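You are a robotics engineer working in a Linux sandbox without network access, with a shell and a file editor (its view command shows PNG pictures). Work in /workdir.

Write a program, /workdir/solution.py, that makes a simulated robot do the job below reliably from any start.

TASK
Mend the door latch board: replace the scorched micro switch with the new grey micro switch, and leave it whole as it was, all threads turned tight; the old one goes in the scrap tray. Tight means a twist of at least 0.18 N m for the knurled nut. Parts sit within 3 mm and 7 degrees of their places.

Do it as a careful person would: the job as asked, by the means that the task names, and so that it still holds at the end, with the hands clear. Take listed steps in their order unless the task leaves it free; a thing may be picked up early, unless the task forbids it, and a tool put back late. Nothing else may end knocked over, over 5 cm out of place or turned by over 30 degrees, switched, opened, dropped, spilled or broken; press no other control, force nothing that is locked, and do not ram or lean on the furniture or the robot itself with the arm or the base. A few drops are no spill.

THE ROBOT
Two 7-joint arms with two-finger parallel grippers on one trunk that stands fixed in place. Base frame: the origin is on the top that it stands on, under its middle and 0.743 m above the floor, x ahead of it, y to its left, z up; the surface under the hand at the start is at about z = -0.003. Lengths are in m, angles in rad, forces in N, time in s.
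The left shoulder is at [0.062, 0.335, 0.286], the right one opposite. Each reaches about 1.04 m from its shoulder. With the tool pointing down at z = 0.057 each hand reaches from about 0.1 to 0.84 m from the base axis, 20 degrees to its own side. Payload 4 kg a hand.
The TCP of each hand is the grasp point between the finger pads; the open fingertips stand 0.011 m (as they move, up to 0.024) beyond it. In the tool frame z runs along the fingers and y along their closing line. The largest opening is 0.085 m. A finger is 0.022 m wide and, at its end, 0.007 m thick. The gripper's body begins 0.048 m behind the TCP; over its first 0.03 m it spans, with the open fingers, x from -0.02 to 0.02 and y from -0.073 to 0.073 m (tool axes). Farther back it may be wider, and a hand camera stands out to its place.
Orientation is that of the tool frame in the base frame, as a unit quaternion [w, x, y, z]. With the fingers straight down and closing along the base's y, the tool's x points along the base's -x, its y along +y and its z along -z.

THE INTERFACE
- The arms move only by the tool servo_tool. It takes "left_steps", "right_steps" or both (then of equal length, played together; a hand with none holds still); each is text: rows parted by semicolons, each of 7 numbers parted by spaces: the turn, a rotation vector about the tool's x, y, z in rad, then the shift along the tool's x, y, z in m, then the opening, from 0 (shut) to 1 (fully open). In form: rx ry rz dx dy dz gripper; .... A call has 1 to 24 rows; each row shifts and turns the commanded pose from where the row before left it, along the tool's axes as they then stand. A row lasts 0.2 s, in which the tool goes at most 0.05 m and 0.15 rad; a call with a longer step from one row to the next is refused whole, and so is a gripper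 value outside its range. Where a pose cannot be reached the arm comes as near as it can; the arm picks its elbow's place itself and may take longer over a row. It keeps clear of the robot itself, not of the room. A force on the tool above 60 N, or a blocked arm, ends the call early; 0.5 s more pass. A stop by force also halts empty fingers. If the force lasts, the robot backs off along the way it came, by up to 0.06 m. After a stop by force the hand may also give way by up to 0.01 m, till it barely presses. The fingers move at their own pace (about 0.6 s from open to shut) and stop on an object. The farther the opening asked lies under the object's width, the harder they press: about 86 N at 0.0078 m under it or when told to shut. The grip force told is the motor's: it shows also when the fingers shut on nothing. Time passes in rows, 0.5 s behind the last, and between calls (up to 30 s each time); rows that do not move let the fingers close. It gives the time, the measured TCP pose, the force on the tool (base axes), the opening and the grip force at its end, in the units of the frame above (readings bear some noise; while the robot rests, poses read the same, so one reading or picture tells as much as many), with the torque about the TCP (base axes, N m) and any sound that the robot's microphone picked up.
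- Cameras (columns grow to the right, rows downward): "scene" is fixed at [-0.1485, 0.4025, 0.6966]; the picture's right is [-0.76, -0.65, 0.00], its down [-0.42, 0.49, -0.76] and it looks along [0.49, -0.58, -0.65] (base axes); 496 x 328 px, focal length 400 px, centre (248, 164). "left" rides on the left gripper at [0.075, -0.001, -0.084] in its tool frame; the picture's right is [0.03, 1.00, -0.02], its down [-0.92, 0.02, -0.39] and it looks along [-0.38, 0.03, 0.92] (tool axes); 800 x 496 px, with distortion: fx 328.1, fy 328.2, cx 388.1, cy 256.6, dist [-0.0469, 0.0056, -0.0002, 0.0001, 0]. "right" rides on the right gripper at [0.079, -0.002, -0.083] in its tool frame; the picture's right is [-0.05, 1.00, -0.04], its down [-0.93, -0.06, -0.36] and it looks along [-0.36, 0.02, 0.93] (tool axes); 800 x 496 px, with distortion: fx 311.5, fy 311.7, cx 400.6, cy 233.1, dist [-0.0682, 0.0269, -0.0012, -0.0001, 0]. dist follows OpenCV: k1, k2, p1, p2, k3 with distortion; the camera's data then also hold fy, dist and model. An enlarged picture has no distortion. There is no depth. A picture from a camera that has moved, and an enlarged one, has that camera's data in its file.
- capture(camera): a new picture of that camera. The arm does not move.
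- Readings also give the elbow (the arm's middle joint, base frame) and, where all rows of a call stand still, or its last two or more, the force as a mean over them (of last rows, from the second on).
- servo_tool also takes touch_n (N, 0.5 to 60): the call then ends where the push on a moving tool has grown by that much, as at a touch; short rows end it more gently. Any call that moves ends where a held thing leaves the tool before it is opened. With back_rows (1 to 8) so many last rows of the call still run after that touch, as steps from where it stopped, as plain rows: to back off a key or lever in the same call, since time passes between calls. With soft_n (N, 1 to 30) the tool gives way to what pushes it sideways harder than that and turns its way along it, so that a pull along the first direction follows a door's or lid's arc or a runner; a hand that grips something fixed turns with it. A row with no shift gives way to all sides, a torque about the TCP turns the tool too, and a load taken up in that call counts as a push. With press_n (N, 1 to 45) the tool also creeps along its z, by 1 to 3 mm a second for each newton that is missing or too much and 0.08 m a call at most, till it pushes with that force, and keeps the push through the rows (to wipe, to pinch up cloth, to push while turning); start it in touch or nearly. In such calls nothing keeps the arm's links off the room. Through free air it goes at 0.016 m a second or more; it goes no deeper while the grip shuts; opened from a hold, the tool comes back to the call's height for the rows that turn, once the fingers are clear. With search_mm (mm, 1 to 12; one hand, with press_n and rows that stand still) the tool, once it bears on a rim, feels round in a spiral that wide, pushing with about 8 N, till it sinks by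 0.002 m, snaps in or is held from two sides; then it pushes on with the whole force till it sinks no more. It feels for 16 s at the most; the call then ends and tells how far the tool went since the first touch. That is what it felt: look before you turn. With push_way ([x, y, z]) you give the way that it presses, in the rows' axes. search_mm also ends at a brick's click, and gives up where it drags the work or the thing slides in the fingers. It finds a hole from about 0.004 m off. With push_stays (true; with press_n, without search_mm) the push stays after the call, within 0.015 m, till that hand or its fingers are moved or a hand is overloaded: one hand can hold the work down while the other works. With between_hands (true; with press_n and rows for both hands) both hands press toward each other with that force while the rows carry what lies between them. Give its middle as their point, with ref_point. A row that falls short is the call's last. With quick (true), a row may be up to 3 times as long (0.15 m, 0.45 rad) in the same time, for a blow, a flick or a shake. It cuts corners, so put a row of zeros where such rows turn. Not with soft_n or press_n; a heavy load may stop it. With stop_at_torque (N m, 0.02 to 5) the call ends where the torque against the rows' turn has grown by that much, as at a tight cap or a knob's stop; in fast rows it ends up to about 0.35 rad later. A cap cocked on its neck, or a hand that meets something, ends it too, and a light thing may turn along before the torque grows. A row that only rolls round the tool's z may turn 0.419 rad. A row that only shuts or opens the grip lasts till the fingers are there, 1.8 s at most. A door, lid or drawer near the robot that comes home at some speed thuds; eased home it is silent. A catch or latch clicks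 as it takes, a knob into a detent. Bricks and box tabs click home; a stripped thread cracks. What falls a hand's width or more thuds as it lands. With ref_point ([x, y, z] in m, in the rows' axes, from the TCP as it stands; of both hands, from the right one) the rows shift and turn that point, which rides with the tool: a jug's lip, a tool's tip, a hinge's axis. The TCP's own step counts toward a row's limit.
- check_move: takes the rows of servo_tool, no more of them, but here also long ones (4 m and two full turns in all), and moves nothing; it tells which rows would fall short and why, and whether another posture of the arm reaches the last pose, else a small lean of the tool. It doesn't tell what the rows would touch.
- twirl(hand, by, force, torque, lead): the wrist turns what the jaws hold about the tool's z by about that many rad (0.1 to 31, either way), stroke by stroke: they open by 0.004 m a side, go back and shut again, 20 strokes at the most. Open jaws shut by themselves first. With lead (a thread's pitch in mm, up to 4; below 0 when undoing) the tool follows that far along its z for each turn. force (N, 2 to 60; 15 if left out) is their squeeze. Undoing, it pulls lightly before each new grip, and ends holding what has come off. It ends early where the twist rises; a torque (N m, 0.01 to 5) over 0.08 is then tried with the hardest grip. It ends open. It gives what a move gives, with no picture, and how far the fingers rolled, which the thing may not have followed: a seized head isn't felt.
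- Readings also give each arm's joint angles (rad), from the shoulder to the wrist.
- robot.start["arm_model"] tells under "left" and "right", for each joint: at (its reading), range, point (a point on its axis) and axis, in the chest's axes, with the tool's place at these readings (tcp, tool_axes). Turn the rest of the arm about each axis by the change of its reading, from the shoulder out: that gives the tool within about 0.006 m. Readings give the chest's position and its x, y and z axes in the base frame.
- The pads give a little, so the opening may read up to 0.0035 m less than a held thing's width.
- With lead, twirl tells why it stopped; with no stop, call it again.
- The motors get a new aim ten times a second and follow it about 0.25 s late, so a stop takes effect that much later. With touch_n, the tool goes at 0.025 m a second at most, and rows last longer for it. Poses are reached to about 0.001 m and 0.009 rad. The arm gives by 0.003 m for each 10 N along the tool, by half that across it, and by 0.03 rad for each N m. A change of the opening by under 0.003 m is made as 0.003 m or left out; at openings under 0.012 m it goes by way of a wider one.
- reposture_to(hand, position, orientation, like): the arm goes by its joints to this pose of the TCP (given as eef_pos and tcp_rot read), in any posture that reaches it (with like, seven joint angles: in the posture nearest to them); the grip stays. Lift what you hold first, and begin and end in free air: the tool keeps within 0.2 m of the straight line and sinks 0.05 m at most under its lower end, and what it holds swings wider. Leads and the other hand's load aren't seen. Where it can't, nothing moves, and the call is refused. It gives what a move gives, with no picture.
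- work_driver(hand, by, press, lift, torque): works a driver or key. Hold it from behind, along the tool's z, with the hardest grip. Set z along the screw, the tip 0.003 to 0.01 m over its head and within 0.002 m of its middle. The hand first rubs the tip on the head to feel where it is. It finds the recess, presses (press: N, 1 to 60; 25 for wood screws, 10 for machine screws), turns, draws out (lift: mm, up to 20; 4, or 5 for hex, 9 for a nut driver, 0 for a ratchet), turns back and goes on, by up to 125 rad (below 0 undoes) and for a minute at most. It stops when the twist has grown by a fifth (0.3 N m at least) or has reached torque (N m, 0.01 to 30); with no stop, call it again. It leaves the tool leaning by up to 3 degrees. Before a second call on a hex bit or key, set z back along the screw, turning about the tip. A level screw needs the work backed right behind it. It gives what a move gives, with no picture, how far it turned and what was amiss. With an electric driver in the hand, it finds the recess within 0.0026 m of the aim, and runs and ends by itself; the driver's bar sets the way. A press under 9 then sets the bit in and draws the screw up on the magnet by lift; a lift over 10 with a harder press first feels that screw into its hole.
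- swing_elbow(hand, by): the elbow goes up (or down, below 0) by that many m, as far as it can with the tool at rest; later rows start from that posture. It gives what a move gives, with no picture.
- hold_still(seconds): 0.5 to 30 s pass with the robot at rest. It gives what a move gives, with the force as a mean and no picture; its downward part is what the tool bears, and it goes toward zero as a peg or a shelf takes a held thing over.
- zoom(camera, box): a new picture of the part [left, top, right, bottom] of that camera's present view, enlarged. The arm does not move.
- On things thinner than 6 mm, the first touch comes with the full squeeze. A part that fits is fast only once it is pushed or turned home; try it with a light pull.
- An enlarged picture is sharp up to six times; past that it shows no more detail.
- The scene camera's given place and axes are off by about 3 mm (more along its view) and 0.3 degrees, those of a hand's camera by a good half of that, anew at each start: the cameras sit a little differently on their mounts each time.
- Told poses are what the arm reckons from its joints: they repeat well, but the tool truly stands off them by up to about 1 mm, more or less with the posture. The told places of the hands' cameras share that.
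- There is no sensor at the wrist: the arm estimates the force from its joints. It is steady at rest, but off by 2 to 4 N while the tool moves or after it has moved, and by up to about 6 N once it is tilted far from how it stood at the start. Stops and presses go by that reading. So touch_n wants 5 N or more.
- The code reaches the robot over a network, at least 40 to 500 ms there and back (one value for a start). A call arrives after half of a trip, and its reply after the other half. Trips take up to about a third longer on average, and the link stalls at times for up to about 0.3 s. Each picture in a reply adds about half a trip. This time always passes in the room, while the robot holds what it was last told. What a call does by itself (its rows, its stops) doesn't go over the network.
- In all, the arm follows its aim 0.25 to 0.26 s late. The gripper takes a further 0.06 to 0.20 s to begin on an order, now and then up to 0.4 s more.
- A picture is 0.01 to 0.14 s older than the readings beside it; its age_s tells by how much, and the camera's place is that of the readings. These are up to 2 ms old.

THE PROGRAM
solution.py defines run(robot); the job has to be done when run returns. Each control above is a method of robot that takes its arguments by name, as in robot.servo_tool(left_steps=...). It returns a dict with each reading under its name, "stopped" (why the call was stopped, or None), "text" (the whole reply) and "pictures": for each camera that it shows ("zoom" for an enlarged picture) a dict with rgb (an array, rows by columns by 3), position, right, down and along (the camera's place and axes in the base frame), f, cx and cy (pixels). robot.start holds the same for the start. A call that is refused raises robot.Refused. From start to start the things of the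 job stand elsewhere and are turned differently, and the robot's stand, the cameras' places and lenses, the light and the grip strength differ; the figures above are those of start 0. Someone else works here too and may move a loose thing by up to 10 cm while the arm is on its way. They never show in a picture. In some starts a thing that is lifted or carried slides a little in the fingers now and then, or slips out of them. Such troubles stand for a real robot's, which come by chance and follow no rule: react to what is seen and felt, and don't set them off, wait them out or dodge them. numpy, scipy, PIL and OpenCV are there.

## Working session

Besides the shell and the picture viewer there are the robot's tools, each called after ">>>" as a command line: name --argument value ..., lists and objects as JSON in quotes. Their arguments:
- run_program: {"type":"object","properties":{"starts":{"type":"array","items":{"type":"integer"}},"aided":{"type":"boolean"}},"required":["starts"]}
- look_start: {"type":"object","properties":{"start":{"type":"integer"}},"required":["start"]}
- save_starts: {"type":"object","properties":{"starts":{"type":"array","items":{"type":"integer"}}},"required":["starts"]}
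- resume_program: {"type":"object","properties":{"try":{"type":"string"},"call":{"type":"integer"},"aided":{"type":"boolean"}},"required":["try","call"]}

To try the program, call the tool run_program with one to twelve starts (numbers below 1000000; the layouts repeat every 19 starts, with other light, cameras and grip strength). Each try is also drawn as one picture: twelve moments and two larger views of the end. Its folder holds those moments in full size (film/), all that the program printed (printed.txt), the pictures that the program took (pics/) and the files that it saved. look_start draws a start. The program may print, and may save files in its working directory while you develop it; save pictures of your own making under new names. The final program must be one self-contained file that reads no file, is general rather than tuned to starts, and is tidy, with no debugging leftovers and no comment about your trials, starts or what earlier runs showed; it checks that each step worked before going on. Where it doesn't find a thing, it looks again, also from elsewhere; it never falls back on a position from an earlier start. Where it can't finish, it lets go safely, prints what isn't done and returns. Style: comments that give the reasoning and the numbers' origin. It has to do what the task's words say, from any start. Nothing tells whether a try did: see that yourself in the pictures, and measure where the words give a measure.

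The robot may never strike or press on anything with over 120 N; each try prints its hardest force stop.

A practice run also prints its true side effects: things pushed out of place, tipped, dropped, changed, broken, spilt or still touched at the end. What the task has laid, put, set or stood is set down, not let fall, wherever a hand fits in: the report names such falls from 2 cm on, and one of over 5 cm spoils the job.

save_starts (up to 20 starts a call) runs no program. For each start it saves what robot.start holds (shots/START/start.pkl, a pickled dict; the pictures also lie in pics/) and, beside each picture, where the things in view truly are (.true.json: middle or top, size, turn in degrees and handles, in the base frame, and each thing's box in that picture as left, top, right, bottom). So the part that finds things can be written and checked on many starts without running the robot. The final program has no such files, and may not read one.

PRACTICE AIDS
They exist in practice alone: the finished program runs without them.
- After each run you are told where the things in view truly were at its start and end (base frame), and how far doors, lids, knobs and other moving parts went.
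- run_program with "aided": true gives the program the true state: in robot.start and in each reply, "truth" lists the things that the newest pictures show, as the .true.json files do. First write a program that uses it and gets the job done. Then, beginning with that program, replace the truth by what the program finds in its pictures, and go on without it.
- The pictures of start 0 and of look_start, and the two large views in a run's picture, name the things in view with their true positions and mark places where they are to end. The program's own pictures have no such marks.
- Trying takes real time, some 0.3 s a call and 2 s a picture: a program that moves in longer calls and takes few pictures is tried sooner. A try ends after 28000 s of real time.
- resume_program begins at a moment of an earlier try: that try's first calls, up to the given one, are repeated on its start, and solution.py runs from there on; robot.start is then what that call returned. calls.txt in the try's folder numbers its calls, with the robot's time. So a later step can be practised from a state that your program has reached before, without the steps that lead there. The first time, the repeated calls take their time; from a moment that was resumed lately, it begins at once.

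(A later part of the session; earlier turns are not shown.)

```bash
cd /workdir && cat src/i_nuts.py src/j_flow.py dev/x_lift.py; cat src/d_room.py
```

```text
    # -- the nuts

    def nut_tool(self, nut, lean, yaw):
        """The tool round a nut on its stud, with the pads' corners 1.5 mm over the bar's rib."""
        axes = pointing_down(yaw) @ turn(lean * Y)
        height = self.board.pose.p[2] + RIB_TOP * nut.shape.unit + (1.5 + 6 * abs(lean)) * MM
        return Pose([*nut.pose.p[:2], height] - tip_reach(nut.size[0]) * axes[:, 2], axes)

    def plan_strokes(self, nut):
        """Goes over a nut and finds how the hand can turn it: (lean, least yaw, greatest yaw).
        Beside a post it leans about the line on which the fingers close, which keeps the pads
        square to the nut. Strokes of more than 3.8 rad would swing the elbow far aside."""
        hand, plans, penalties = self.hand, [], []
        yaws = heading(nut.pose.p - hand.shoulder) + np.arange(-24, 25) * 0.1
        for lean in (0, -0.08, 0.08, -0.16, 0.16, -0.24, 0.24):
            gaps = hand.gaps([self.nut_tool(nut, lean, yaw) for yaw in yaws]).min(0)
            for margin in np.arange(0.018, -0.03, -0.006):
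                runs, count = ndimage.label(gaps > margin)
                for run in range(1, count + 1):
                    free = sorted(yaws[runs == run], key=lambda yaw: abs(yaw - yaws.mean()))[:39]
                    plan = lean, min(free), max(free)
                    if len(free) > 10 and plan not in plans:
                        plans.append(plan)
                        penalties.append(2 * (lean != 0) + 10 * abs(lean) - 500 * margin
                                         + 60 / len(free))
        if not plans:
            raise Trouble(f"there is no room to turn the {nut.name}")
        hand.set_opening(nut.size[0] + SLACK)
        middles = [self.nut_tool(nut, lean, np.mean(ends)) for lean, *ends in plans]
        lean, *ends = plans[hand.go_over(middles, penalties, 0.02)]
        log('stroke', lean, ends)  #DEV
        middle = np.mean(ends)
        for side, inward in enumerate((0.15, -0.15)):
            while abs(ends[side] - middle) > 0.3 and not hand.can_follow(
                    [self.nut_tool(nut, lean, yaw) for yaw in np.linspace(middle, ends[side], 12)]):
                ends[side] += inward
        return lean, *ends

    def roll_to(self, nut, lean, yaw, height=0.0):
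        """Brings the open fingers round a nut to this yaw, and trims their place. The arm dips
        in a quick roll, so the fingers hop over the bar's rib."""
        hand = self.hand
        goal = self.nut_tool(nut, lean, yaw).moved(height * Z)
        angle = hand.polar(goal)[3] - hand.polar(hand.aim)[3]
        hand.swing(goal.turned(-angle * Z, nut.pose.p), nut.pose.p, angle, hop=5 * MM)
        hand.move(goal, 0.005)

    def sight_on_stud(self, nut, lean, first, last):
        """Measures a nut from two sides. Gives how far it stands over its tight seat."""
        seat = (self.board.pose * nut.home).moved(-THREAD * Z)
        views = []
        for yaw in np.clip((first + last) / 2 + np.array([1.2, -1.2]), first, last):
            self.roll_to(nut, lean, yaw, 0.02)
            views.append(self.hand.zoom(nut.pose(nut.corners), 8 * MM))
        fits = [fit(nut.shape, seat.moved(share * THREAD * Z), views, (2.5, 2, 1.5, 1, 0.7),
                    (2, 2, 2), (0, 0, 0)) for share in (0, 0.35, 0.7, 1)]
        pose, _, score = max(fits, key=lambda result: result[2])
        shown('on stud ' + nut.name, views[-1], nut.shape, pose, score, (pose.p - seat.p) / MM)  #DEV
        if score < nut.passing:
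            self.missing = nut
            raise Trouble(f"the {nut.name} is not on its stud")
        nut.pose = pose
        return pose.p[2] - seat.p[2]

    def stroke(self, nut, lean, start, end, squeeze):
        """Grips a nut with the opening `squeeze` under its width, and turns it along its thread.
        False if the pads ride up off it, as they may when it turns no further."""
        hand = self.hand
        self.roll_to(nut, lean, start)
        hand.grip(nut.size[0] - squeeze)
        if abs(hand.width - nut.size[0]) > 2.5 * MM:
            raise Trouble(f"the fingers missed the {nut.name}")
        try:
            hand.swing(self.nut_tool(nut, lean, start), nut.pose.p, end - start,
                       (end - start) / (2 * np.pi) * PITCH)
        except Trouble as trouble:
            if "left the tool" not in str(trouble):
                raise
        return hand.width > nut.size[0] - 2.5 * MM

    def unscrew(self, nut):
        """Turns a nut until a light pull brings it along, and lifts it off."""
        hand = self.hand
        lean, first, last = self.plan_strokes(nut)
        self.sight_on_stud(nut, lean, first, last)
        rise = (last - first) / (2 * np.pi) * PITCH
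        for count in range(1, int(2 * THREAD / rise)):
            if self.stroke(nut, lean, first, last, 0.01) and count * rise > THREAD + PITCH / 2:
                # On a nut that is still fast the arm gives instead, with a pull of about 9 N.
                before = hand.pose
                hand.servo([[0, 0, 0, *(3 * MM * hand.aim.R[2])], [0] * 6])
                if hand.pose.p[2] - before.p[2] > 2 * MM:
                    break
                hand.servo([[0, 0, 0, *(-3 * MM * hand.aim.R[2])]])
            hand.grip(nut.size[0] + 0.008)
        else:
            raise Trouble(f"the {nut.name} does not come off")
        self.missing = nut
        nut.pose = Pose([*nut.pose.p[:2], (self.board.pose * nut.home).p[2]], nut.pose.R)
        self.lift(nut, nut.pose.inverse() * before)

    def bears_twist(self, nut, lean, first, last, twist):
        """Tightens with the hardest grip; true if the arm felt that twist (N m)."""
        by = min(1.5, last - first)
        self.roll_to(nut, lean, (first + last + by) / 2)
        stopped = self.hand.control("twirl", by=by, torque=twist, lead=PITCH / MM)
        return "torque asked" in (stopped or "")

    def tighten(self, nut):
        """Runs a nut down with a light grip, which slips at about 0.2 N m once it is seated and so
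        cannot harm the thread. The arm's torque reading errs by about as much as the 0.18 N m
        that the task asks. So far more is asked, twice, and in between the nut gets a hard turn
        of 0.6 rad, which by itself adds 0.2 N m (a seated nut stiffens by 0.35 N m a rad).
        Weak fingers slip before the first twist is reached; the later rounds ask less."""
        hand = self.hand
        self.fit_in(nut)
        plan = lean, first, last = self.plan_strokes(nut)
        self.sight_on_stud(nut, *plan)
        for turns, twist in ((THREAD / PITCH + 0.5, 0.5), (1, 0.4), (2, 0.35), (3, 0.3)):
            for _ in range(int(turns * 2 * np.pi / (last - first)) + 1):
                turning = self.stroke(nut, lean, last, first, 3 * MM)
                hand.grip(nut.size[0] + 0.008)
                if not turning:
                    break
            if self.bears_twist(nut, *plan, twist):
                self.stroke(nut, lean, (first + last) / 2 + 0.3, (first + last) / 2 - 0.3, 0.01)
                hand.grip(nut.size[0] + 0.008)
                if self.bears_twist(nut, *plan, twist):
                    break
        else:
            raise Trouble(f"the {nut.name} does not get tight")
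        if self.sight_on_stud(nut, *plan) > THREAD / 2:
            raise Trouble(f"the {nut.name} sticks short of its seat")

    # -- the whole job

    def scrap_scorched(self):
        """One that has slipped into the tray is set down anew, unless it cannot be got at."""
        if self.hand.setbacks < 4 or not self.in_tray(self.old):
            self.scrap(self.old)

    def check_switches(self):
        """The bar would not go down on a switch that was knocked off its pins."""
        self.look_down_on(self.board.pose.p, 0.22)
        for switch in (*self.switches, self.new):
            if switch is not self.old and not (self.sight(switch, 0.03) and self.is_home(switch)):
                self.find(switch)
                self.fit_in(switch)
                self.look_down_on(self.board.pose.p, 0.22)

    def check_scrap(self):
        """Someone may have moved the tray or the old switch in the meantime."""
        self.look_down_on(self.tray.pose.p, 0.25)
        for thing in (self.tray, self.old):
            if not self.sight(thing):
                self.find(thing)
        if not self.in_tray(self.old):
            self.scrap(self.old)

    def recover(self):
        """Backs off upward. What is still held is set down, and what was lost is looked for."""
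        hand, part = self.hand, self.held
        hand.servo(np.zeros((3, 6)))                    # lets empty fingers close
        if self.holds():
            hand.rise(HOVER)
            self.sight_held()
            self.park()
        else:
            if part is not None:
                part.pose, self.missing = hand.pose * part.grip.inverse(), part
            self.let_go()
        if self.missing is not None:
            self.find(self.missing)
            self.missing = None

    def attempt(self, step):
        """Runs a step until it has worked: nine times at most, or until the whole bench has been
        searched in vain thrice. Whatever breaks it off, be it a refusal or a picture with nothing
        to compute from, the way on is the same."""
        troubles = []
        while len(troubles) < 9 and sum(isinstance(trouble, Lost) for trouble in troubles) < 3:
            self.hand.setbacks = len(troubles)
            try:
                if troubles:
                    self.recover()
                step()
                return True
            except Exception as trouble:
                print(f"Setback: {trouble}")
                log('SETBACK', repr(trouble), '>'.join(f.name for f in traceback.extract_tb(trouble.__traceback__)))  #DEV
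                troubles.append(trouble)
        return False

    def withdraw(self):
        """Leaves an unfinished job with nothing in the hand and the hand clear."""
        hand = self.hand
        with contextlib.suppress(Trouble, self.robot.Refused):
            if self.holds():
                self.park()
        with contextlib.suppress(Trouble, self.robot.Refused):
            if self.holds():                            # down onto whatever lies below
                hand.feel(hand.aim.moved(-hand.aim.p[2] * Z))
            self.let_go()
            hand.rise(CARRY)

    def steps(self):
        return [
            ("clear the view", self.clear_view),
            ("find the board, the tray and the new switch", self.survey),
            ("take off the first nut", lambda: self.put_aside(self.nuts[0])),
            ("take off the second nut", lambda: self.put_aside(self.nuts[1])),
            ("take off the keeper bar", lambda: self.put_aside(self.bar)),
            ("put the scorched switch in the tray", self.scrap_scorched),
            ("put in the new switch", lambda: self.fit_in(self.new)),
            ("see that all switches sit in their seats", self.check_switches),
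            ("put back the keeper bar", lambda: self.fit_in(self.bar)),
            ("put on the first nut", lambda: self.fit_in(self.nuts[0])),
            ("put on the second nut", lambda: self.fit_in(self.nuts[1])),
            ("tighten the second nut", lambda: self.tighten(self.nuts[1])),
            ("tighten the first nut", lambda: self.tighten(self.nuts[0])),
            ("see that the old switch lies in the tray", self.check_scrap),
            ("take the hand away", self.hand.draw_in)]


def run(robot):
    job = Job(robot)
    steps = job.steps()
    for done, (_, step) in enumerate(steps):
        if not job.attempt(step):
            job.withdraw()
            print("Not done: " + "; ".join(name for name, _ in steps[done:]))
            return
    print("The board is mended.")


# ---- dev only: simulated slips at lift-off and just over the home
_J = {}; _init = Job.__init__
def _init2(self, robot):
    _init(self, robot); _J.update(job=self, rng=np.random.default_rng(int(robot.start['pictures']['left']['f'] * 1000)), done=set())
Job.__init__ = _init2
def _now(part, kind):
    key = (part.name, kind)
    if key in _J['done']: return False
    _J['done'].add(key)
    return _J['rng'].random() < (0.3 if 'bar' in part.name else 0.6 if 'nut' in part.name else 1)
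_lift = Job.lift
def _lift2(self, part, grip):
    if part in self.on_board and _now(part, 'lift'):
        h = self.hand; up = part.lead_in * _J['rng'].uniform(0.5, 1.3) + 0.002
        h.move(h.aim.moved(up * Z), 0.005); h.grip(h.width + 0.012); h.move(h.aim.moved(0.015 * Z)); h.grip(0)
        log('DROPPED at lift', part.name, up); raise Trouble('drop at lift ' + part.name)
    _lift(self, part, grip)
Job.lift = _lift2
_lower = Job.lower
def _lower2(self, place, clearance):
    part, h = self.held, self.hand
    if traceback.extract_stack()[-2].name == 'fit_in' and _now(part, 'lower'):
        off = _J['rng'].normal(0, 0.002, 3) * [1, 1, 0]
        h.move(h.leaned(place * part.grip).moved(clearance * Z + off), 0.015); h.grip(h.width + 0.012); h.move(h.aim.moved(0.015 * Z)); h.grip(0)
        log('DROPPED at lower', part.name, off); raise Trouble('drop at lower ' + part.name)
    return _lower(self, place, clearance)
Job.lower = _lower2
Job.tighten = lambda self, nut: None


# -------------------------------------------------------------- free space

class Room:
    """The free space over the bench, in cells of 1 cm. A cell is free once bare mat was seen
    through it; the rest counts as filled, up to 0.3 m (the leaflet and the tallest bottles)."""

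    CELL = 0.01

    def __init__(self, bench, shoulders):
        self.bench = bench
        self.cells = lattice(self.CELL, 0.65, 0.7, 0.16) + [0.35, 0, bench + 0.165]
        self.ground = self.cells[:, :, 0]
        self.sky = self.cells[..., 2] > bench + 0.3
        self.filled = ~self.sky
        # The robot's own posts, as ends and radius: the leaning pole with its foot and bracket,
        # and each arm's column, on which the idle arm stands upright.
        self.posts = [((0, -0.01, 0.1), (-0.13, -0.01, 0.85), 0.025),
                      ((0, 0, 0), (0, 0, 0.07), 0.058)]
        self.posts += [((x, y, 0), (x, y, 1), 0.05) for x, y, _ in shoulders]
        self.feet = np.array([foot for foot, _, _ in self.posts[1:]])
        self.update([])

    def carve(self, view):
        self.filled[self.filled] = view.read(view.bare, self.cells[self.filled]) == 0

    def solid(self):
        """Filled cells that float, from 9 cm up, are just air that no picture has crossed. But a
        thick patch of them, with free air above, that sticks out of a thing (by up to 10 cm)
        is an overhang such as a drill's head."""
        standing = self.filled.copy()
        standing[..., 9:] = np.logical_and.accumulate(standing[..., 9:], axis=-1)
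        unseen = np.logical_and.accumulate((self.filled | self.sky)[..., ::-1], axis=-1)[..., ::-1]
        thick = ndimage.binary_opening(self.filled & ~unseen, np.ones((3, 3, 3)))
        return ndimage.binary_dilation(standing, iterations=10, mask=thick)

    def update(self, footprints):
        """Works out distances. Pictures cannot clear the space right over a thing, so the known
        things come in by their footprints: (pose, least x y, greatest x y, height)."""
        levels = self.cells[0, 0, :, 2] - self.bench
        heights = (self.solid() * levels).max(-1)
        taken = heights > 0
        for foot in self.feet:
            heights[norm((self.ground - foot)[..., :2]) < 0.095] = 0
        for margin in (0.02, 0.004):
            for pose, low, high, height in footprints:
                local = pose.inverse()(self.ground)[..., :2]
                inside = ((local > low - margin) & (local < high + margin)).all(-1)
                heights[inside] = 0 if margin > 0.01 else np.maximum(heights[inside], height)
        self.spare_ground = ndimage.distance_transform_edt(~taken & (heights == 0), self.CELL)
        self.distances = ndimage.distance_transform_edt(levels > heights[..., None], self.CELL)

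    def lookup(self, table, points):
        index = ((points - self.cells[0, 0, 0]) / self.CELL)[..., :table.ndim]
        return ndimage.map_coordinates(table, np.moveaxis(index, -1, 0), order=1, mode="nearest")

    def gaps(self, points):
        """Distances from points to the nearest thing, and to the nearest post."""
        above = np.maximum(points[..., 2] - self.cells[0, 0, -1, 2], 0)
        things, posts = self.lookup(self.distances, points) + above - self.CELL / 2, np.inf
        for foot, head, radius in self.posts:
            axis, out = np.subtract(head, foot), points - foot
            share = np.clip(out @ axis / (axis @ axis), 0, 1)
            posts = np.minimum(posts, norm(out - share[..., None] * axis) - radius)
        return np.array([np.minimum(things, points[..., 2] - self.bench), posts])
```

```bash
cd /workdir && cat src/e_hand.py src/b_shape.py
```

```text
# ------------------------------------------------------------------ an arm

UPPER_ARM, FOREARM, WRIST_TO_TCP = 0.4208, 0.3144, 0.3095       # from the arm's model
FULL_SPAN, LEAST_SPAN = 0.72, 0.255     # shoulder to wrist, a little inside the elbow's range
WIDEST = 0.085
CARRY = 0.105       # TCP over the bench, at which a held part clears the studs and nuts
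ALOFT = 0.38        # TCP height at which the fingers clear everything on the bench


class Hand:
    """One arm with its gripper and camera."""

    def __init__(self, robot, side):
        self.robot, self.side, self.reply = robot, side, robot.start
        model = robot.start["arm_model"][side]
        self.shoulder = np.add(robot.start["chest position"],
                               [*model["point"][0][:2], model["point"][1][2]])
        self.sense = np.sign(model["axis"][0][2])       # the two arms are mirror images
        self.aim, self.readings, self.opening = self.pose, 1, 1.0
        self.whole_view, self.first_views = View(robot.start["pictures"][side]), {}
        self.told_mount = self.mount = self.pose.inverse() * self.whole_view.camera
        self.room, self.setbacks, self.chance = None, 0, np.random.default_rng(0)

    # -- readings and plain moves

    @property
    def pose(self):
        w, *xyz = self.reply[f"{self.side}_tcp_rot"]
        return Pose(self.reply[f"{self.side}_eef_pos"], Rotation.from_quat([*xyz, w]).as_matrix())

    @property
    def width(self):
        return self.reply[f"{self.side}_gripper_width"]

    @property
    def squeeze(self):
        return self.reply[f"{self.side}_grasp_force"]

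    def steps(self, rows):
        text = "; ".join(" ".join(f"{x:.4f}" for x in (*row, self.opening)) for row in rows)
        return {f"{self.side}_steps": text}

    def rows(self, poses):
        """Rows from the aim through the poses, rounded as the robot reads them."""
        rows, aim = [], self.aim
        for pose in poses:
            step = aim.inverse() * pose
            rows.append(np.round([*turn_of(step.R), *step.p], 4))
            aim = aim * Pose(rows[-1][3:], turn(rows[-1][:3]))
        return rows

    def servo(self, rows, **options):
        """Plays rows and keeps track of the aim. Gives the reason of a stop, or None."""
        rows = np.round(rows, 4)
        for first in range(0, len(rows), 24):
            self.reply = self.robot.servo_tool(**self.steps(rows[first:first + 24]), **options)
            for row in rows[first:first + 24]:
                self.aim = self.aim * Pose(row[3:], turn(row[:3]))
            if self.reply["stopped"] or "press_n" in options:
                self.aim, self.readings = self.pose, 1
            if self.reply["stopped"]:
                break
        return self.reply["stopped"]

    def control(self, name, **arguments):
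        """A built-in control; the aim is then wherever it left the tool."""
        self.reply = getattr(self.robot, name)(hand=self.side, **arguments)
        self.aim, self.readings = self.pose, 1
        return self.reply["stopped"]

    def follow(self, poses):
        """Goes through free air. Each pose is reached with a scatter of some 0.5 mm, so the aim
        is drawn toward the mean of the last few readings, not set to the last one."""
        stopped = self.servo(self.rows([*poses, poses[-1]]))
        distance, angle = self.aim.apart(self.pose)
        if stopped or distance > 0.006 or angle > 0.05:
            self.aim, self.readings = self.pose, 1
            raise Trouble(stopped or "the arm fell short of its aim")
        self.readings = min(self.readings + 1, 5)
        self.aim = self.aim.toward(self.pose, 1 / self.readings)

    def line(self, goal, step):
        distance, angle = self.aim.apart(goal)
        count = int(max(distance / step, angle / 0.14)) + 1
        return [self.aim.toward(goal, (i + 1) / count) for i in range(count)]

    def move(self, goal, step=0.03):
        self.follow(self.line(goal, step))

    def feel(self, goal, force=8, step=3 * MM):
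        """Creeps toward a pose; true if it met something. 8 N is twice the force's error."""
        start, readings = self.aim, self.readings
        stopped = self.servo(self.rows(self.line(goal, step)), touch_n=force)
        way = goal.p - start.p
        share = (self.pose.p - start.p) @ way / (way @ way)
        if stopped:                     # the aim stays on the line, as far as the tool got
            self.aim, self.readings = start.toward(goal, share), min(readings, 2)
        elif (1 - share) * norm(way) > 4 * MM:          # stretched far, the arm gives instead
            self.servo(self.rows([start.toward(goal, share)]))
            return True
        return bool(stopped)

    def rise(self, height):
        """Near the end of its reach the arm may lag behind; the next move makes up for that."""
        with contextlib.suppress(Trouble):
            self.move(self.leaned(self.aim.moved(height * Z)), 0.01)

    def swing(self, tool, axis, angle, rise=0.0, hop=0.0):
        """Turns the tool, which stands about at the pose `tool`, round the upright line through
        `axis`, anticlockwise from above. It goes up by `hop` first, and by `rise` on the way.
        Only a plain roll may go 0.4 rad in a row."""
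        count = int(abs(angle) / (0.4 if tool.R[2, 2] < -0.9999 else 0.14)) + 1
        offset = self.aim * tool.inverse()
        stopped = self.servo(self.rows(
            offset * tool.turned(share * angle * Z, axis).moved((hop + share * rise) * Z)
            for share in np.linspace(0, 1, count + 1)))
        if stopped:
            raise Trouble(stopped)

    def set_opening(self, width):
        """The fingers go there with the next move."""
        self.opening = float(np.clip(width / WIDEST, 0, 1))

    def grip(self, width):
        self.set_opening(width)
        self.servo(np.zeros((2, 6)))

    # -- the camera

    def view(self, reply, kind):
        """Whole and enlarged pictures each have a colour cast of their own. The first of each
        kind shows the bench before the robot, so its green holds for the others."""
        view = View(reply["pictures"][kind])
        view.tool = view.camera * self.told_mount.inverse()
        view.camera, view.fingers = view.tool * self.mount, fingers_shape(self.width)
        view.green = self.first_views.setdefault(kind, view).green
        return view

    def capture(self):
        if not self.first_views:
            self.enlarge([0, 0, *self.whole_view.size])
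        return self.view(self.robot.capture(camera=self.side), self.side)

    def enlarge(self, box):
        return self.view(self.robot.zoom(camera=self.side, box=[int(x) for x in box]), "zoom")

    def zoom(self, points, margin):
        """An enlarged picture (six times at most) of the points and `margin` m around them."""
        whole = self.whole_view
        whole.camera = self.pose * self.mount
        around = margin * np.concatenate([whole.camera.R.T[:2], -whole.camera.R.T[:2]])
        pixels = whole.project(np.reshape(points, (-1, 1, 3)) + around).reshape(-1, 2)
        low, high = np.clip([pixels.min(0), pixels.max(0)], 0, whole.size)
        size = whole.size * max(*((high - low) / whole.size), 1 / 6)
        corner = np.clip((low + high - size) / 2, 0, whole.size - size)
        return self.enlarge([*corner, *(corner + size)])

    def calibrate(self):
        """The camera's told place is a few mm off. The open pads show where it really sits."""
        pads = pads_shape(self.width / MM)
        view = self.zoom(self.pose(pads.samples[:, 0]), 8 * MM)
        view.fingers = Shape()
        shifts = lattice(MM, 6 * MM, 6 * MM, 6 * MM).reshape(-1, 3)
        _, tool = best(match(pads, [view.tool], shifts, view, 0.5 * MM))
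        tool, _, score = fit(pads, tool, [view], (1, 0.6, 0.4, 0.4), (3, 3, 3), (0.002,) * 3)
        if score > 0.7:
            self.mount = tool.inverse() * view.camera
        return score > 0.7

    # -- postures

    def elbow(self, wrist):
        """Where the elbow is when it stands highest."""
        span = np.clip(norm(wrist - self.shoulder), 0.2, 0.73)
        way = unit(wrist - self.shoulder)
        along = (UPPER_ARM ** 2 - FOREARM ** 2 + span ** 2) / (2 * span)
        upward = unit(Z - way[2] * way)
        return self.shoulder + along * way + np.sqrt(UPPER_ARM ** 2 - along ** 2) * upward

    def reaches(self, pose):
        """With the elbow up and a margin on the wrist's bend (2.04) and roll (3.05)."""
        wrist = pose(-WRIST_TO_TCP * Z)
        forearm = unit(wrist - self.elbow(wrist)) @ pose.R
        return (LEAST_SPAN - MM < norm(wrist - self.shoulder) < FULL_SPAN + MM
                and forearm[2] > np.cos(1.98) and abs(heading(forearm)) < 2.8)

    def leaned(self, pose):
        """The pose, leaned about the fingertips just as far as the arm's span needs."""
        sideways = unit(np.cross(pose.p - self.shoulder, Z))
        for _ in range(5):
            span = norm(pose(-WRIST_TO_TCP * Z) - self.shoulder)
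            excess = span - np.clip(span, LEAST_SPAN, FULL_SPAN)
            if abs(excess) < MM / 2:
                break
            pose = pose.turned(sideways * np.clip(excess / 0.27, -0.2, 0.2), pose(0.02 * Z))
        return pose

    def polar(self, pose):
        """Distance and bearing from the shoulder, height, and roll and lean against that bearing.
        Moves that are straight in these terms never wind the wrist up to its stop."""
        out = pose.p - self.shoulder
        axes = turn(-heading(out) * Z) @ pose.R
        lean = unit(np.cross(axes[:, 2], Z)) * np.arccos(np.clip(-axes[2, 2], -1, 1))
        roll = heading(turn(-lean) @ axes[:, 0])
        return np.array([norm(out[:2]), heading(out), pose.p[2], roll, *lean[:2]])

    def from_polar(self, polar):
        distance, bearing, height, roll, *lean = polar
        foot = Pose([*self.shoulder[:2], 0], turn(bearing * Z))
        return foot * Pose([distance, 0, height], turn([*lean, 0]) @ pointing_down(roll))

    def reposture(self, bearing, *bends):
        """Brings the whole arm into the upright plane at this bearing."""
        slants = np.cumsum(bends)
        reach = np.array([UPPER_ARM, FOREARM, WRIST_TO_TCP])
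        in_plane = Pose([reach @ np.sin(slants), 0, reach @ np.cos(slants)],
                        turn(slants[2] * Y) @ turn(np.pi * Z))
        pose = Pose(self.shoulder, turn(bearing * Z)) * in_plane
        self.control("reposture_to", position=pose.p.tolist(),
                     orientation=np.roll(Rotation.from_matrix(pose.R).as_quat(), 1).tolist(),
                     like=[float(self.sense * bearing), bends[0], 0, bends[1], 0, bends[2], 0])

    def draw_in(self):
        """Straight up, then toward the robot's middle, where no wall can stand."""
        start = self.polar(self.aim)
        above = np.array([*start[:2], max(start[2], ALOFT), *start[3:]])
        self.follow(self.path([start, above, [0.34, 0.45 * self.sense, 0.43, start[3], 0, 0]]))

    def stand_by(self):
        self.reposture(0.4 * self.sense, 0.0, 0.3, 0.7)

    def get_ready(self):
        self.reposture(0.7 * self.sense, 0.1, 1.35, np.pi - 1.45)

    # -- routes

    def gaps(self, poses, load=0.0):
        """The least gaps of the hand, as a set of balls, to things and to posts, for each pose.
        A held part reaches out by `load` along the tool's x."""
        camera, finger = self.mount(-0.012 * Z), self.opening * WIDEST / 2
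        balls = np.array([(x, 0, 0.015, 0.012) for x in np.linspace(-load, load, 6)] + [
            (0, finger, -0.012, 0.022), (0, -finger, -0.012, 0.022), (0, 0, -0.005, 0.03),
            (0, 0.047, -0.06, 0.021), (0, -0.047, -0.06, 0.021),
            (0, 0, -0.085, 0.04), (0, 0, -0.125, 0.04), (*camera, 0.025),
            (0.055, 0.028, -0.16, 0.025), (0.055, -0.028, -0.16, 0.025),
            *((0, 0, -z, 0.047) for z in (0.17, 0.22, 0.27, 0.31))])
        centres = np.array([pose(balls[:, :3]) for pose in poses])
        # The fingers and their load are meant to come down among low things.
        centres[:, :9, 2] = np.maximum(centres[:, :9, 2], self.room.bench + CARRY)
        return (self.room.gaps(centres) - balls[:, 3]).min(-1)

    def path(self, corners):
        """Poses through these polar corners, each within a row's limits of the one before."""
        poses = []
        for a, b in zip(corners, corners[1:]):
            change = np.subtract(b, a)
            length = norm(change[:3] * [1, max(a[0], b[0]), 1])
            angle = abs(change[1] + change[3]) + norm(change[4:]) + abs(change[1]) / 2
            count = int(max(length / 0.03, angle / 0.13)) + 1
            for share in np.linspace(0, 1, count + 1)[1:]:
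                last = poses[-1] if poses else self.aim
                pose = self.leaned(self.from_polar(a + share * change))
                parts = int(max(np.divide(last.apart(pose), (0.045, 0.145)))) + 1
                poses += [last.toward(pose, (i + 1) / parts) for i in range(parts)]
        return poses

    def routes(self, goal, load):
        """Ways to the goal (up, across, down), the low and short ones first, that come no nearer
        to anything than 2 cm, or than their ends are. After setbacks the hand may be boxed in,
        so the posts are left more and more to the robot's own check."""
        start, end = self.polar(self.aim), self.polar(goal)
        at_ends = self.gaps([self.aim, goal], load).min(1)
        from_things, from_posts = np.clip(at_ends - 0.004, 0.004, 0.02) - [0, 0.005 * self.setbacks]
        on_the_spot = norm((goal.p - self.aim.p)[:2]) < 0.012 and self.aim.apart(goal)[1] < 0.3
        lowest = max(start[2], end[2], 0 if on_the_spot else self.room.bench + CARRY)
        heights = [*np.arange(lowest, ALOFT - 0.03, 0.05), max(lowest, ALOFT)]
        detours = [(0, 0), (-0.08, 0), (0.08, 0), (0, 0.15), (0, -0.15),
                   (-0.08, 0.2), (-0.08, -0.2)]
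        for height, detour in itertools.product(heights, [None, *detours]):
            corners = np.array([start, start, start, end, end, end])
            corners[1:5, 2] = height
            if detour:                                  # the hand turns only at a spot between
                corners[2:4, :2] = (start[:2] + end[:2]) / 2 + detour
            poses = self.path(corners if detour else corners[[0, 1, 4, 5]])
            things, posts = self.gaps(poses, load)
            across = [pose.p[2] > height - 0.008 and not on_the_spot for pose in poses]
            if things[across].min(initial=1) >= from_things and posts.min() >= from_posts:
                yield poses

    def can_follow(self, poses):
        """The robot checks 24 poses at a time: the four nearest to a post, and twenty more."""
        picked = {*np.argsort(self.gaps(poses)[1])[:4],
                  *np.linspace(len(poses) - 1, 0, 20).astype(int)}
        reply = self.robot.check_move(**self.steps(self.rows(poses[i] for i in sorted(picked))))
        return f"{self.side} hand would fall short" not in reply

    def costs(self, poses, load=0.0):
        """How awkward poses are: 0 with 3 cm all round, 1 at 2 cm, and steeply more below that.
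        The arm refuses poses from about 15 mm off the robot's own posts on."""
        gaps = self.gaps(poses, load)
        crowding = ([100, 100] @ np.maximum(0.03 - gaps, 0)
                    + [300, 1000] @ np.maximum(0.019 - gaps, 0))
        possible = [self.reaches(pose) for pose in poses] & (gaps[1] > 0.005)
        return np.where(possible, crowding, np.inf)

    def raise_elbow(self):
        """Rolling makes the elbow drift aside, which uses up the wrist's range."""
        highest = self.elbow(self.pose(-WRIST_TO_TCP * Z))
        if norm(highest - self.reply[f"{self.side}_elbow"]) > 0.1:
            with contextlib.suppress(self.robot.Refused):
                self.control("swing_elbow", by=0.2)

    def go_over(self, poses, penalties, hover, load=0.0):
        """Travels to `hover` m over the handiest of the poses, and gives its index. After
        setbacks, near-equal poses are shuffled, so that the same one is not tried over again."""
        turns = [abs(self.polar(pose)[3] - self.polar(self.aim)[3] / 2) for pose in poses]
        costs = self.costs(poses, load) + penalties + 0.1 * np.array(turns)
        costs += min(self.setbacks, 5) * self.chance.random(len(costs))
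        self.raise_elbow()
        for index in np.argsort(costs)[:min(20, np.isfinite(costs).sum())]:
            over = self.leaned(poses[index].moved(hover * Z))
            for route in itertools.islice(self.routes(over, load), 3):
                if self.can_follow([*route, poses[index]]):
                    log('go_over', index, len(poses), 'cost', costs[index], 'gap', self.gaps([poses[index]], load), 'route gap', self.gaps(route, load).min(1), 'top', max(p.p[2] for p in route), self.polar(over))  #DEV
                    self.follow(route)
                    return index
        raise NoWay("the hand found no clear way there")

# ------------------------------------------------------- outlines of parts

class Shape:
    """A part's edges as samples, and the boxes that it fills (they hide edges).

    A sample holds a point, the edge's direction and the normals of the two faces that meet
    there; the edge can be seen when one of them faces the camera. Sizes are given in mm,
    as is `error`, by which the real edges may depart from these.
    """

    def __init__(self, scale=1.0, error=0.25):
        self.unit, self.error = scale * MM, error * MM
        self.samples = np.zeros((0, 4, 3))
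        self.boxes = []

    def add(self, points, along, first, second):
        rows = np.broadcast_arrays(np.array(points, float) * self.unit, along, first, second)
        self.samples = np.concatenate([self.samples, np.stack(rows, axis=1)])
        return self

    def line(self, a, b, first, second, spacing):
        a, b = np.array(a, float), np.array(b, float)
        count = max(3, int(norm(b - a) / spacing))
        shares = np.linspace(0, 1, count + 2)[1:-1, None]      # corners are rounded: skip them
        return self.add(a + shares * (b - a), unit(b - a), first, second)

    def circle(self, centre, radius, face, count=16, hole=False):
        angles = np.arange(count) * 2 * np.pi / count
        out = np.stack([np.cos(angles), np.sin(angles), 0 * angles], axis=1)
        return self.add(centre + radius * out, np.cross(Z, out), face, face if hole else out)

    def solid(self, low, high):
        self.boxes.append((np.array(low) * self.unit, np.array(high) * self.unit))
        return self

    def box(self, low, high, spacing, top_only=False):
        corners, axes = np.array([low, high], float), np.eye(3)
        for along, i, j in itertools.product(range(3), (0, 1), (0, 1)):
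            u, v = (along + 1) % 3, (along + 2) % 3
            ends = corners.copy()
            ends[:, u], ends[:, v] = corners[i, u], corners[j, v]
            if not top_only or ends[0, 2] == high[2]:
                self.line(*ends, (2 * i - 1) * axes[u], (2 * j - 1) * axes[v], spacing)
        return self.solid(low, high)

    def join(self, other, shift):
        self.add(other.samples[:, 0] / self.unit + shift, *other.samples[:, 1:].swapaxes(0, 1))
        for low, high in other.boxes:
            self.solid(low / self.unit + shift, high / self.unit + shift)
        return self

    def facing(self, pose, eye):
        """Points and directions of the samples that the shape itself does not hide."""
        points, along = pose(self.samples[:, 0]), self.samples[:, 1] @ pose.R.T
        toward = np.einsum("nki,ni->nk", self.samples[:, 2:] @ pose.R.T, eye - points)
        shown = (toward.max(1) > 0) & ~self.hides(pose, points, eye, -0.2 * MM)
        return points[shown], along[shown]

    def hides(self, pose, points, eye, margin):
        """Which points lie behind this shape's boxes, grown by `margin`, as seen from `eye`."""
        eye, points = pose.inverse()(eye), pose.inverse()(points)
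        rays = points - eye
        rays[np.abs(rays) < 1e-9] = 1e-9
        hidden = np.zeros(points.shape[:-1], bool)
        for low, high in self.boxes:
            a, b = (low - margin - eye) / rays, (high + margin - eye) / rays
            enter, leave = np.minimum(a, b).max(-1), np.maximum(a, b).min(-1)
            hidden |= (enter < leave) & (enter < 1) & (leave > 0)
        return hidden


# Sizes in mm, measured by fitting these outlines to close pictures, for a board whose keeper bar
# is 180 mm long. All parts of one board share one scale, which is measured anew each time.
# A part's origin is the middle of its underside. The board's lies on the bench midway between
# the studs, with x along the bar and y toward the cam levers.
PLATE_TOP, BAR_FOOT, NUT_FOOT, RIB_TOP, STUD_TOP = 15.8, 26.0, 30.9, 41.1, 41.4
STUD_X, SEAT_PITCH = 81.15, 47.52
NUT_HEIGHT, NUT_RADIUS = 16.0, 12.0
TRAY_FLOOR = 4 * MM


def switch_shape(scale):
    shape = Shape(scale).box((-7.87, -13.83, 0), (7.87, 13.83, 10.1), 1.5)
    for side in (-1, 1):
        shape.circle((5 * side, -11 * side, 10.1), 1.85, Z, 10, hole=True)
        shape.circle((5 * side, -11 * side, 0), 1.85, -Z, 10, hole=True)
    for x in (2.03, -3.88):                                                 # terminals
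        shape.box((x - 0.33, -22.6, 2.8), (x + 0.33, -13.83, 7.3), 2)
    return shape.box((7.87, 7.56, 3.1), (9.92, 10.2, 7.1), 2)               # plunger


def nut_shape(scale):
    shape = Shape(scale, 0.35).circle((0, 0, NUT_HEIGHT), NUT_RADIUS, Z, 61)
    shape.circle((0, 0, NUT_HEIGHT), 2.7, Z, 24, hole=True).circle((0, 0, 4), NUT_RADIUS, -Z, 61)
    shape.circle((0, 0, 0), 2.7, -Z, 24, hole=True).circle((0, 0, 0), 7, -Z, 36)       # its boss
    for x, y in ((8.4, 8.4), (11, 4.6), (4.6, 11)):
        shape.solid((-x, -y, 4), (x, y, NUT_HEIGHT))
    return shape


def bar_shape(scale):
    shape = Shape(scale).box((-90, -5.8, 0), (90, 5.8, 5), 8)
    shape.box((-59, -3.95, 5), (59, 3.95, RIB_TOP - BAR_FOOT), 8, top_only=True)
    for side in (-1, 1):
        shape.circle((side * STUD_X, 0, 5), 3.25, Z, 16, hole=True)
        for x, y, z in ((90, 5.8, 5), (59, 3.95, RIB_TOP - BAR_FOOT)):      # its ends count more
            shape.line((side * x, -y, z), (side * x, y, z), Z, side * X, 1.2)
    return shape


def board_shape(scale, seats=(-1, 0, 1), bar=True, nuts=True):
    shape = Shape(scale).line((-103.7, -27.7, 15.3), (103.7, -27.7, 15.3), Z, Z, 4)
    shape.line((-20, 56.1, 15.3), (20, 56.1, 15.3), Z, Z, 4)
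    for side in (-1, 1):
        left, right = sorted((20 * side, 103.7 * side))
        shape.line((103.7 * side, -27.7, 15.3), (103.7 * side, 53.5, 15.3), Z, Z, 2)
        shape.box((left, 53.5, 15.3), (right, 56.1, 23.5), 6, top_only=True)
        shape.solid((118 * side - 15, 3, 0), (118 * side + 15, 26, 7))      # the clamps' lugs
    for seat in seats:
        shape.join(switch_shape(scale), (seat * SEAT_PITCH, 0, PLATE_TOP))
    if bar:
        shape.join(bar_shape(scale), (0, 0, BAR_FOOT))
    for x in (-STUD_X, STUD_X):
        shape.solid((x - 5.5, -5.5, 0), (x + 5.5, 5.5, BAR_FOOT - 1))       # a stud on its pillar
        shape.solid((x - 2, -2, 0), (x + 2, 2, STUD_TOP))
        if nuts:                        # a nut may sit short of tight, so it only hides edges
            shape.solid((x - 12, -12, NUT_FOOT), (x + 12, 12, NUT_FOOT + NUT_HEIGHT + 2))
        else:
            shape.circle((x, 0, STUD_TOP), 1.5, Z, 24, hole=True)
    for x in (-34.5, 59):                                                   # cam levers
        shape.solid((x - 19, 33, 0), (x + 19, 47, 26))
    return shape.solid((-103.7, -27.7, 0), (103.7, 56.1, 15.3)).solid((-110, -24, 0), (110, 52, 12))


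def tray_shape():
    shape = Shape(error=2)
    corners = np.array([(-1, -1, 1), (1, -1, 1), (1, 1, 1), (-1, 1, 1)]) * [57.5, 47.5, 26.5]
    for a, b in zip(corners, np.roll(corners, 1, axis=0)):
        shape.line(a, b, Z, Z, 4).solid(np.minimum(a, b) - [2, 2, 26], np.maximum(a, b) + [2, 2, 0])
    return shape


def pads_shape(width):
    """The edges of the fully open finger pads that the hand's camera sees (tool axes)."""
    shape = Shape()
    angles = np.linspace(0.2, 1.4, 5)
    cos, sin = np.cos(angles), np.sin(angles)
    for side in (-1, 1):
        inner, outer = side * width / 2, side * (width / 2 + 6.5)
        for a, b, spacing in (((-11, inner, -26.4), (-11, inner, 6), 1.5),
                              ((11, outer, -26.4), (11, outer, 6), 1.5),
                              ((-6, inner, 11), (6, inner, 11), 1),
                              ((10, inner, 8.77), (10, outer, 8.77), 0.7),
                              ((11, inner, -26.4), (11, outer, -26.4), 1),
                              ((-11, inner, -26.4), (-11, inner + 4 * side, -26.4), 0.7)):
            shape.line(a, b, -Z, X, spacing)
        corner = np.stack([-6 - 5 * cos, inner + 0 * cos, 6 + 5 * sin], axis=1)
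        shape.add(corner, np.stack([sin, 0 * cos, cos], axis=1), -Z, X)
    return shape


def tip_reach(width):
    """How far the fingertips stand beyond the TCP: they swing on links 57 mm long."""
    return np.sqrt(0.057 ** 2 - (width / 2 - 0.005) ** 2) - 0.0325


def fingers_shape(width):
    """Boxes round the pads, the links and the palm, for what they hide from the camera."""
    half, tip = width / 2 / MM, tip_reach(width) / MM
    shape = Shape().solid((-22, -75, -80), (22, 75, -46))
    for side in (-1, 1):
        for x, thick, start, end in ((11, 7.5, 38, 0), (9, 16, 45, 9), (14, 34, 80, 36)):
            near, far = sorted((side * half, side * (half + thick)))
            shape.solid((-x, near, tip - start), (x, far, tip - end))
    return shape
```

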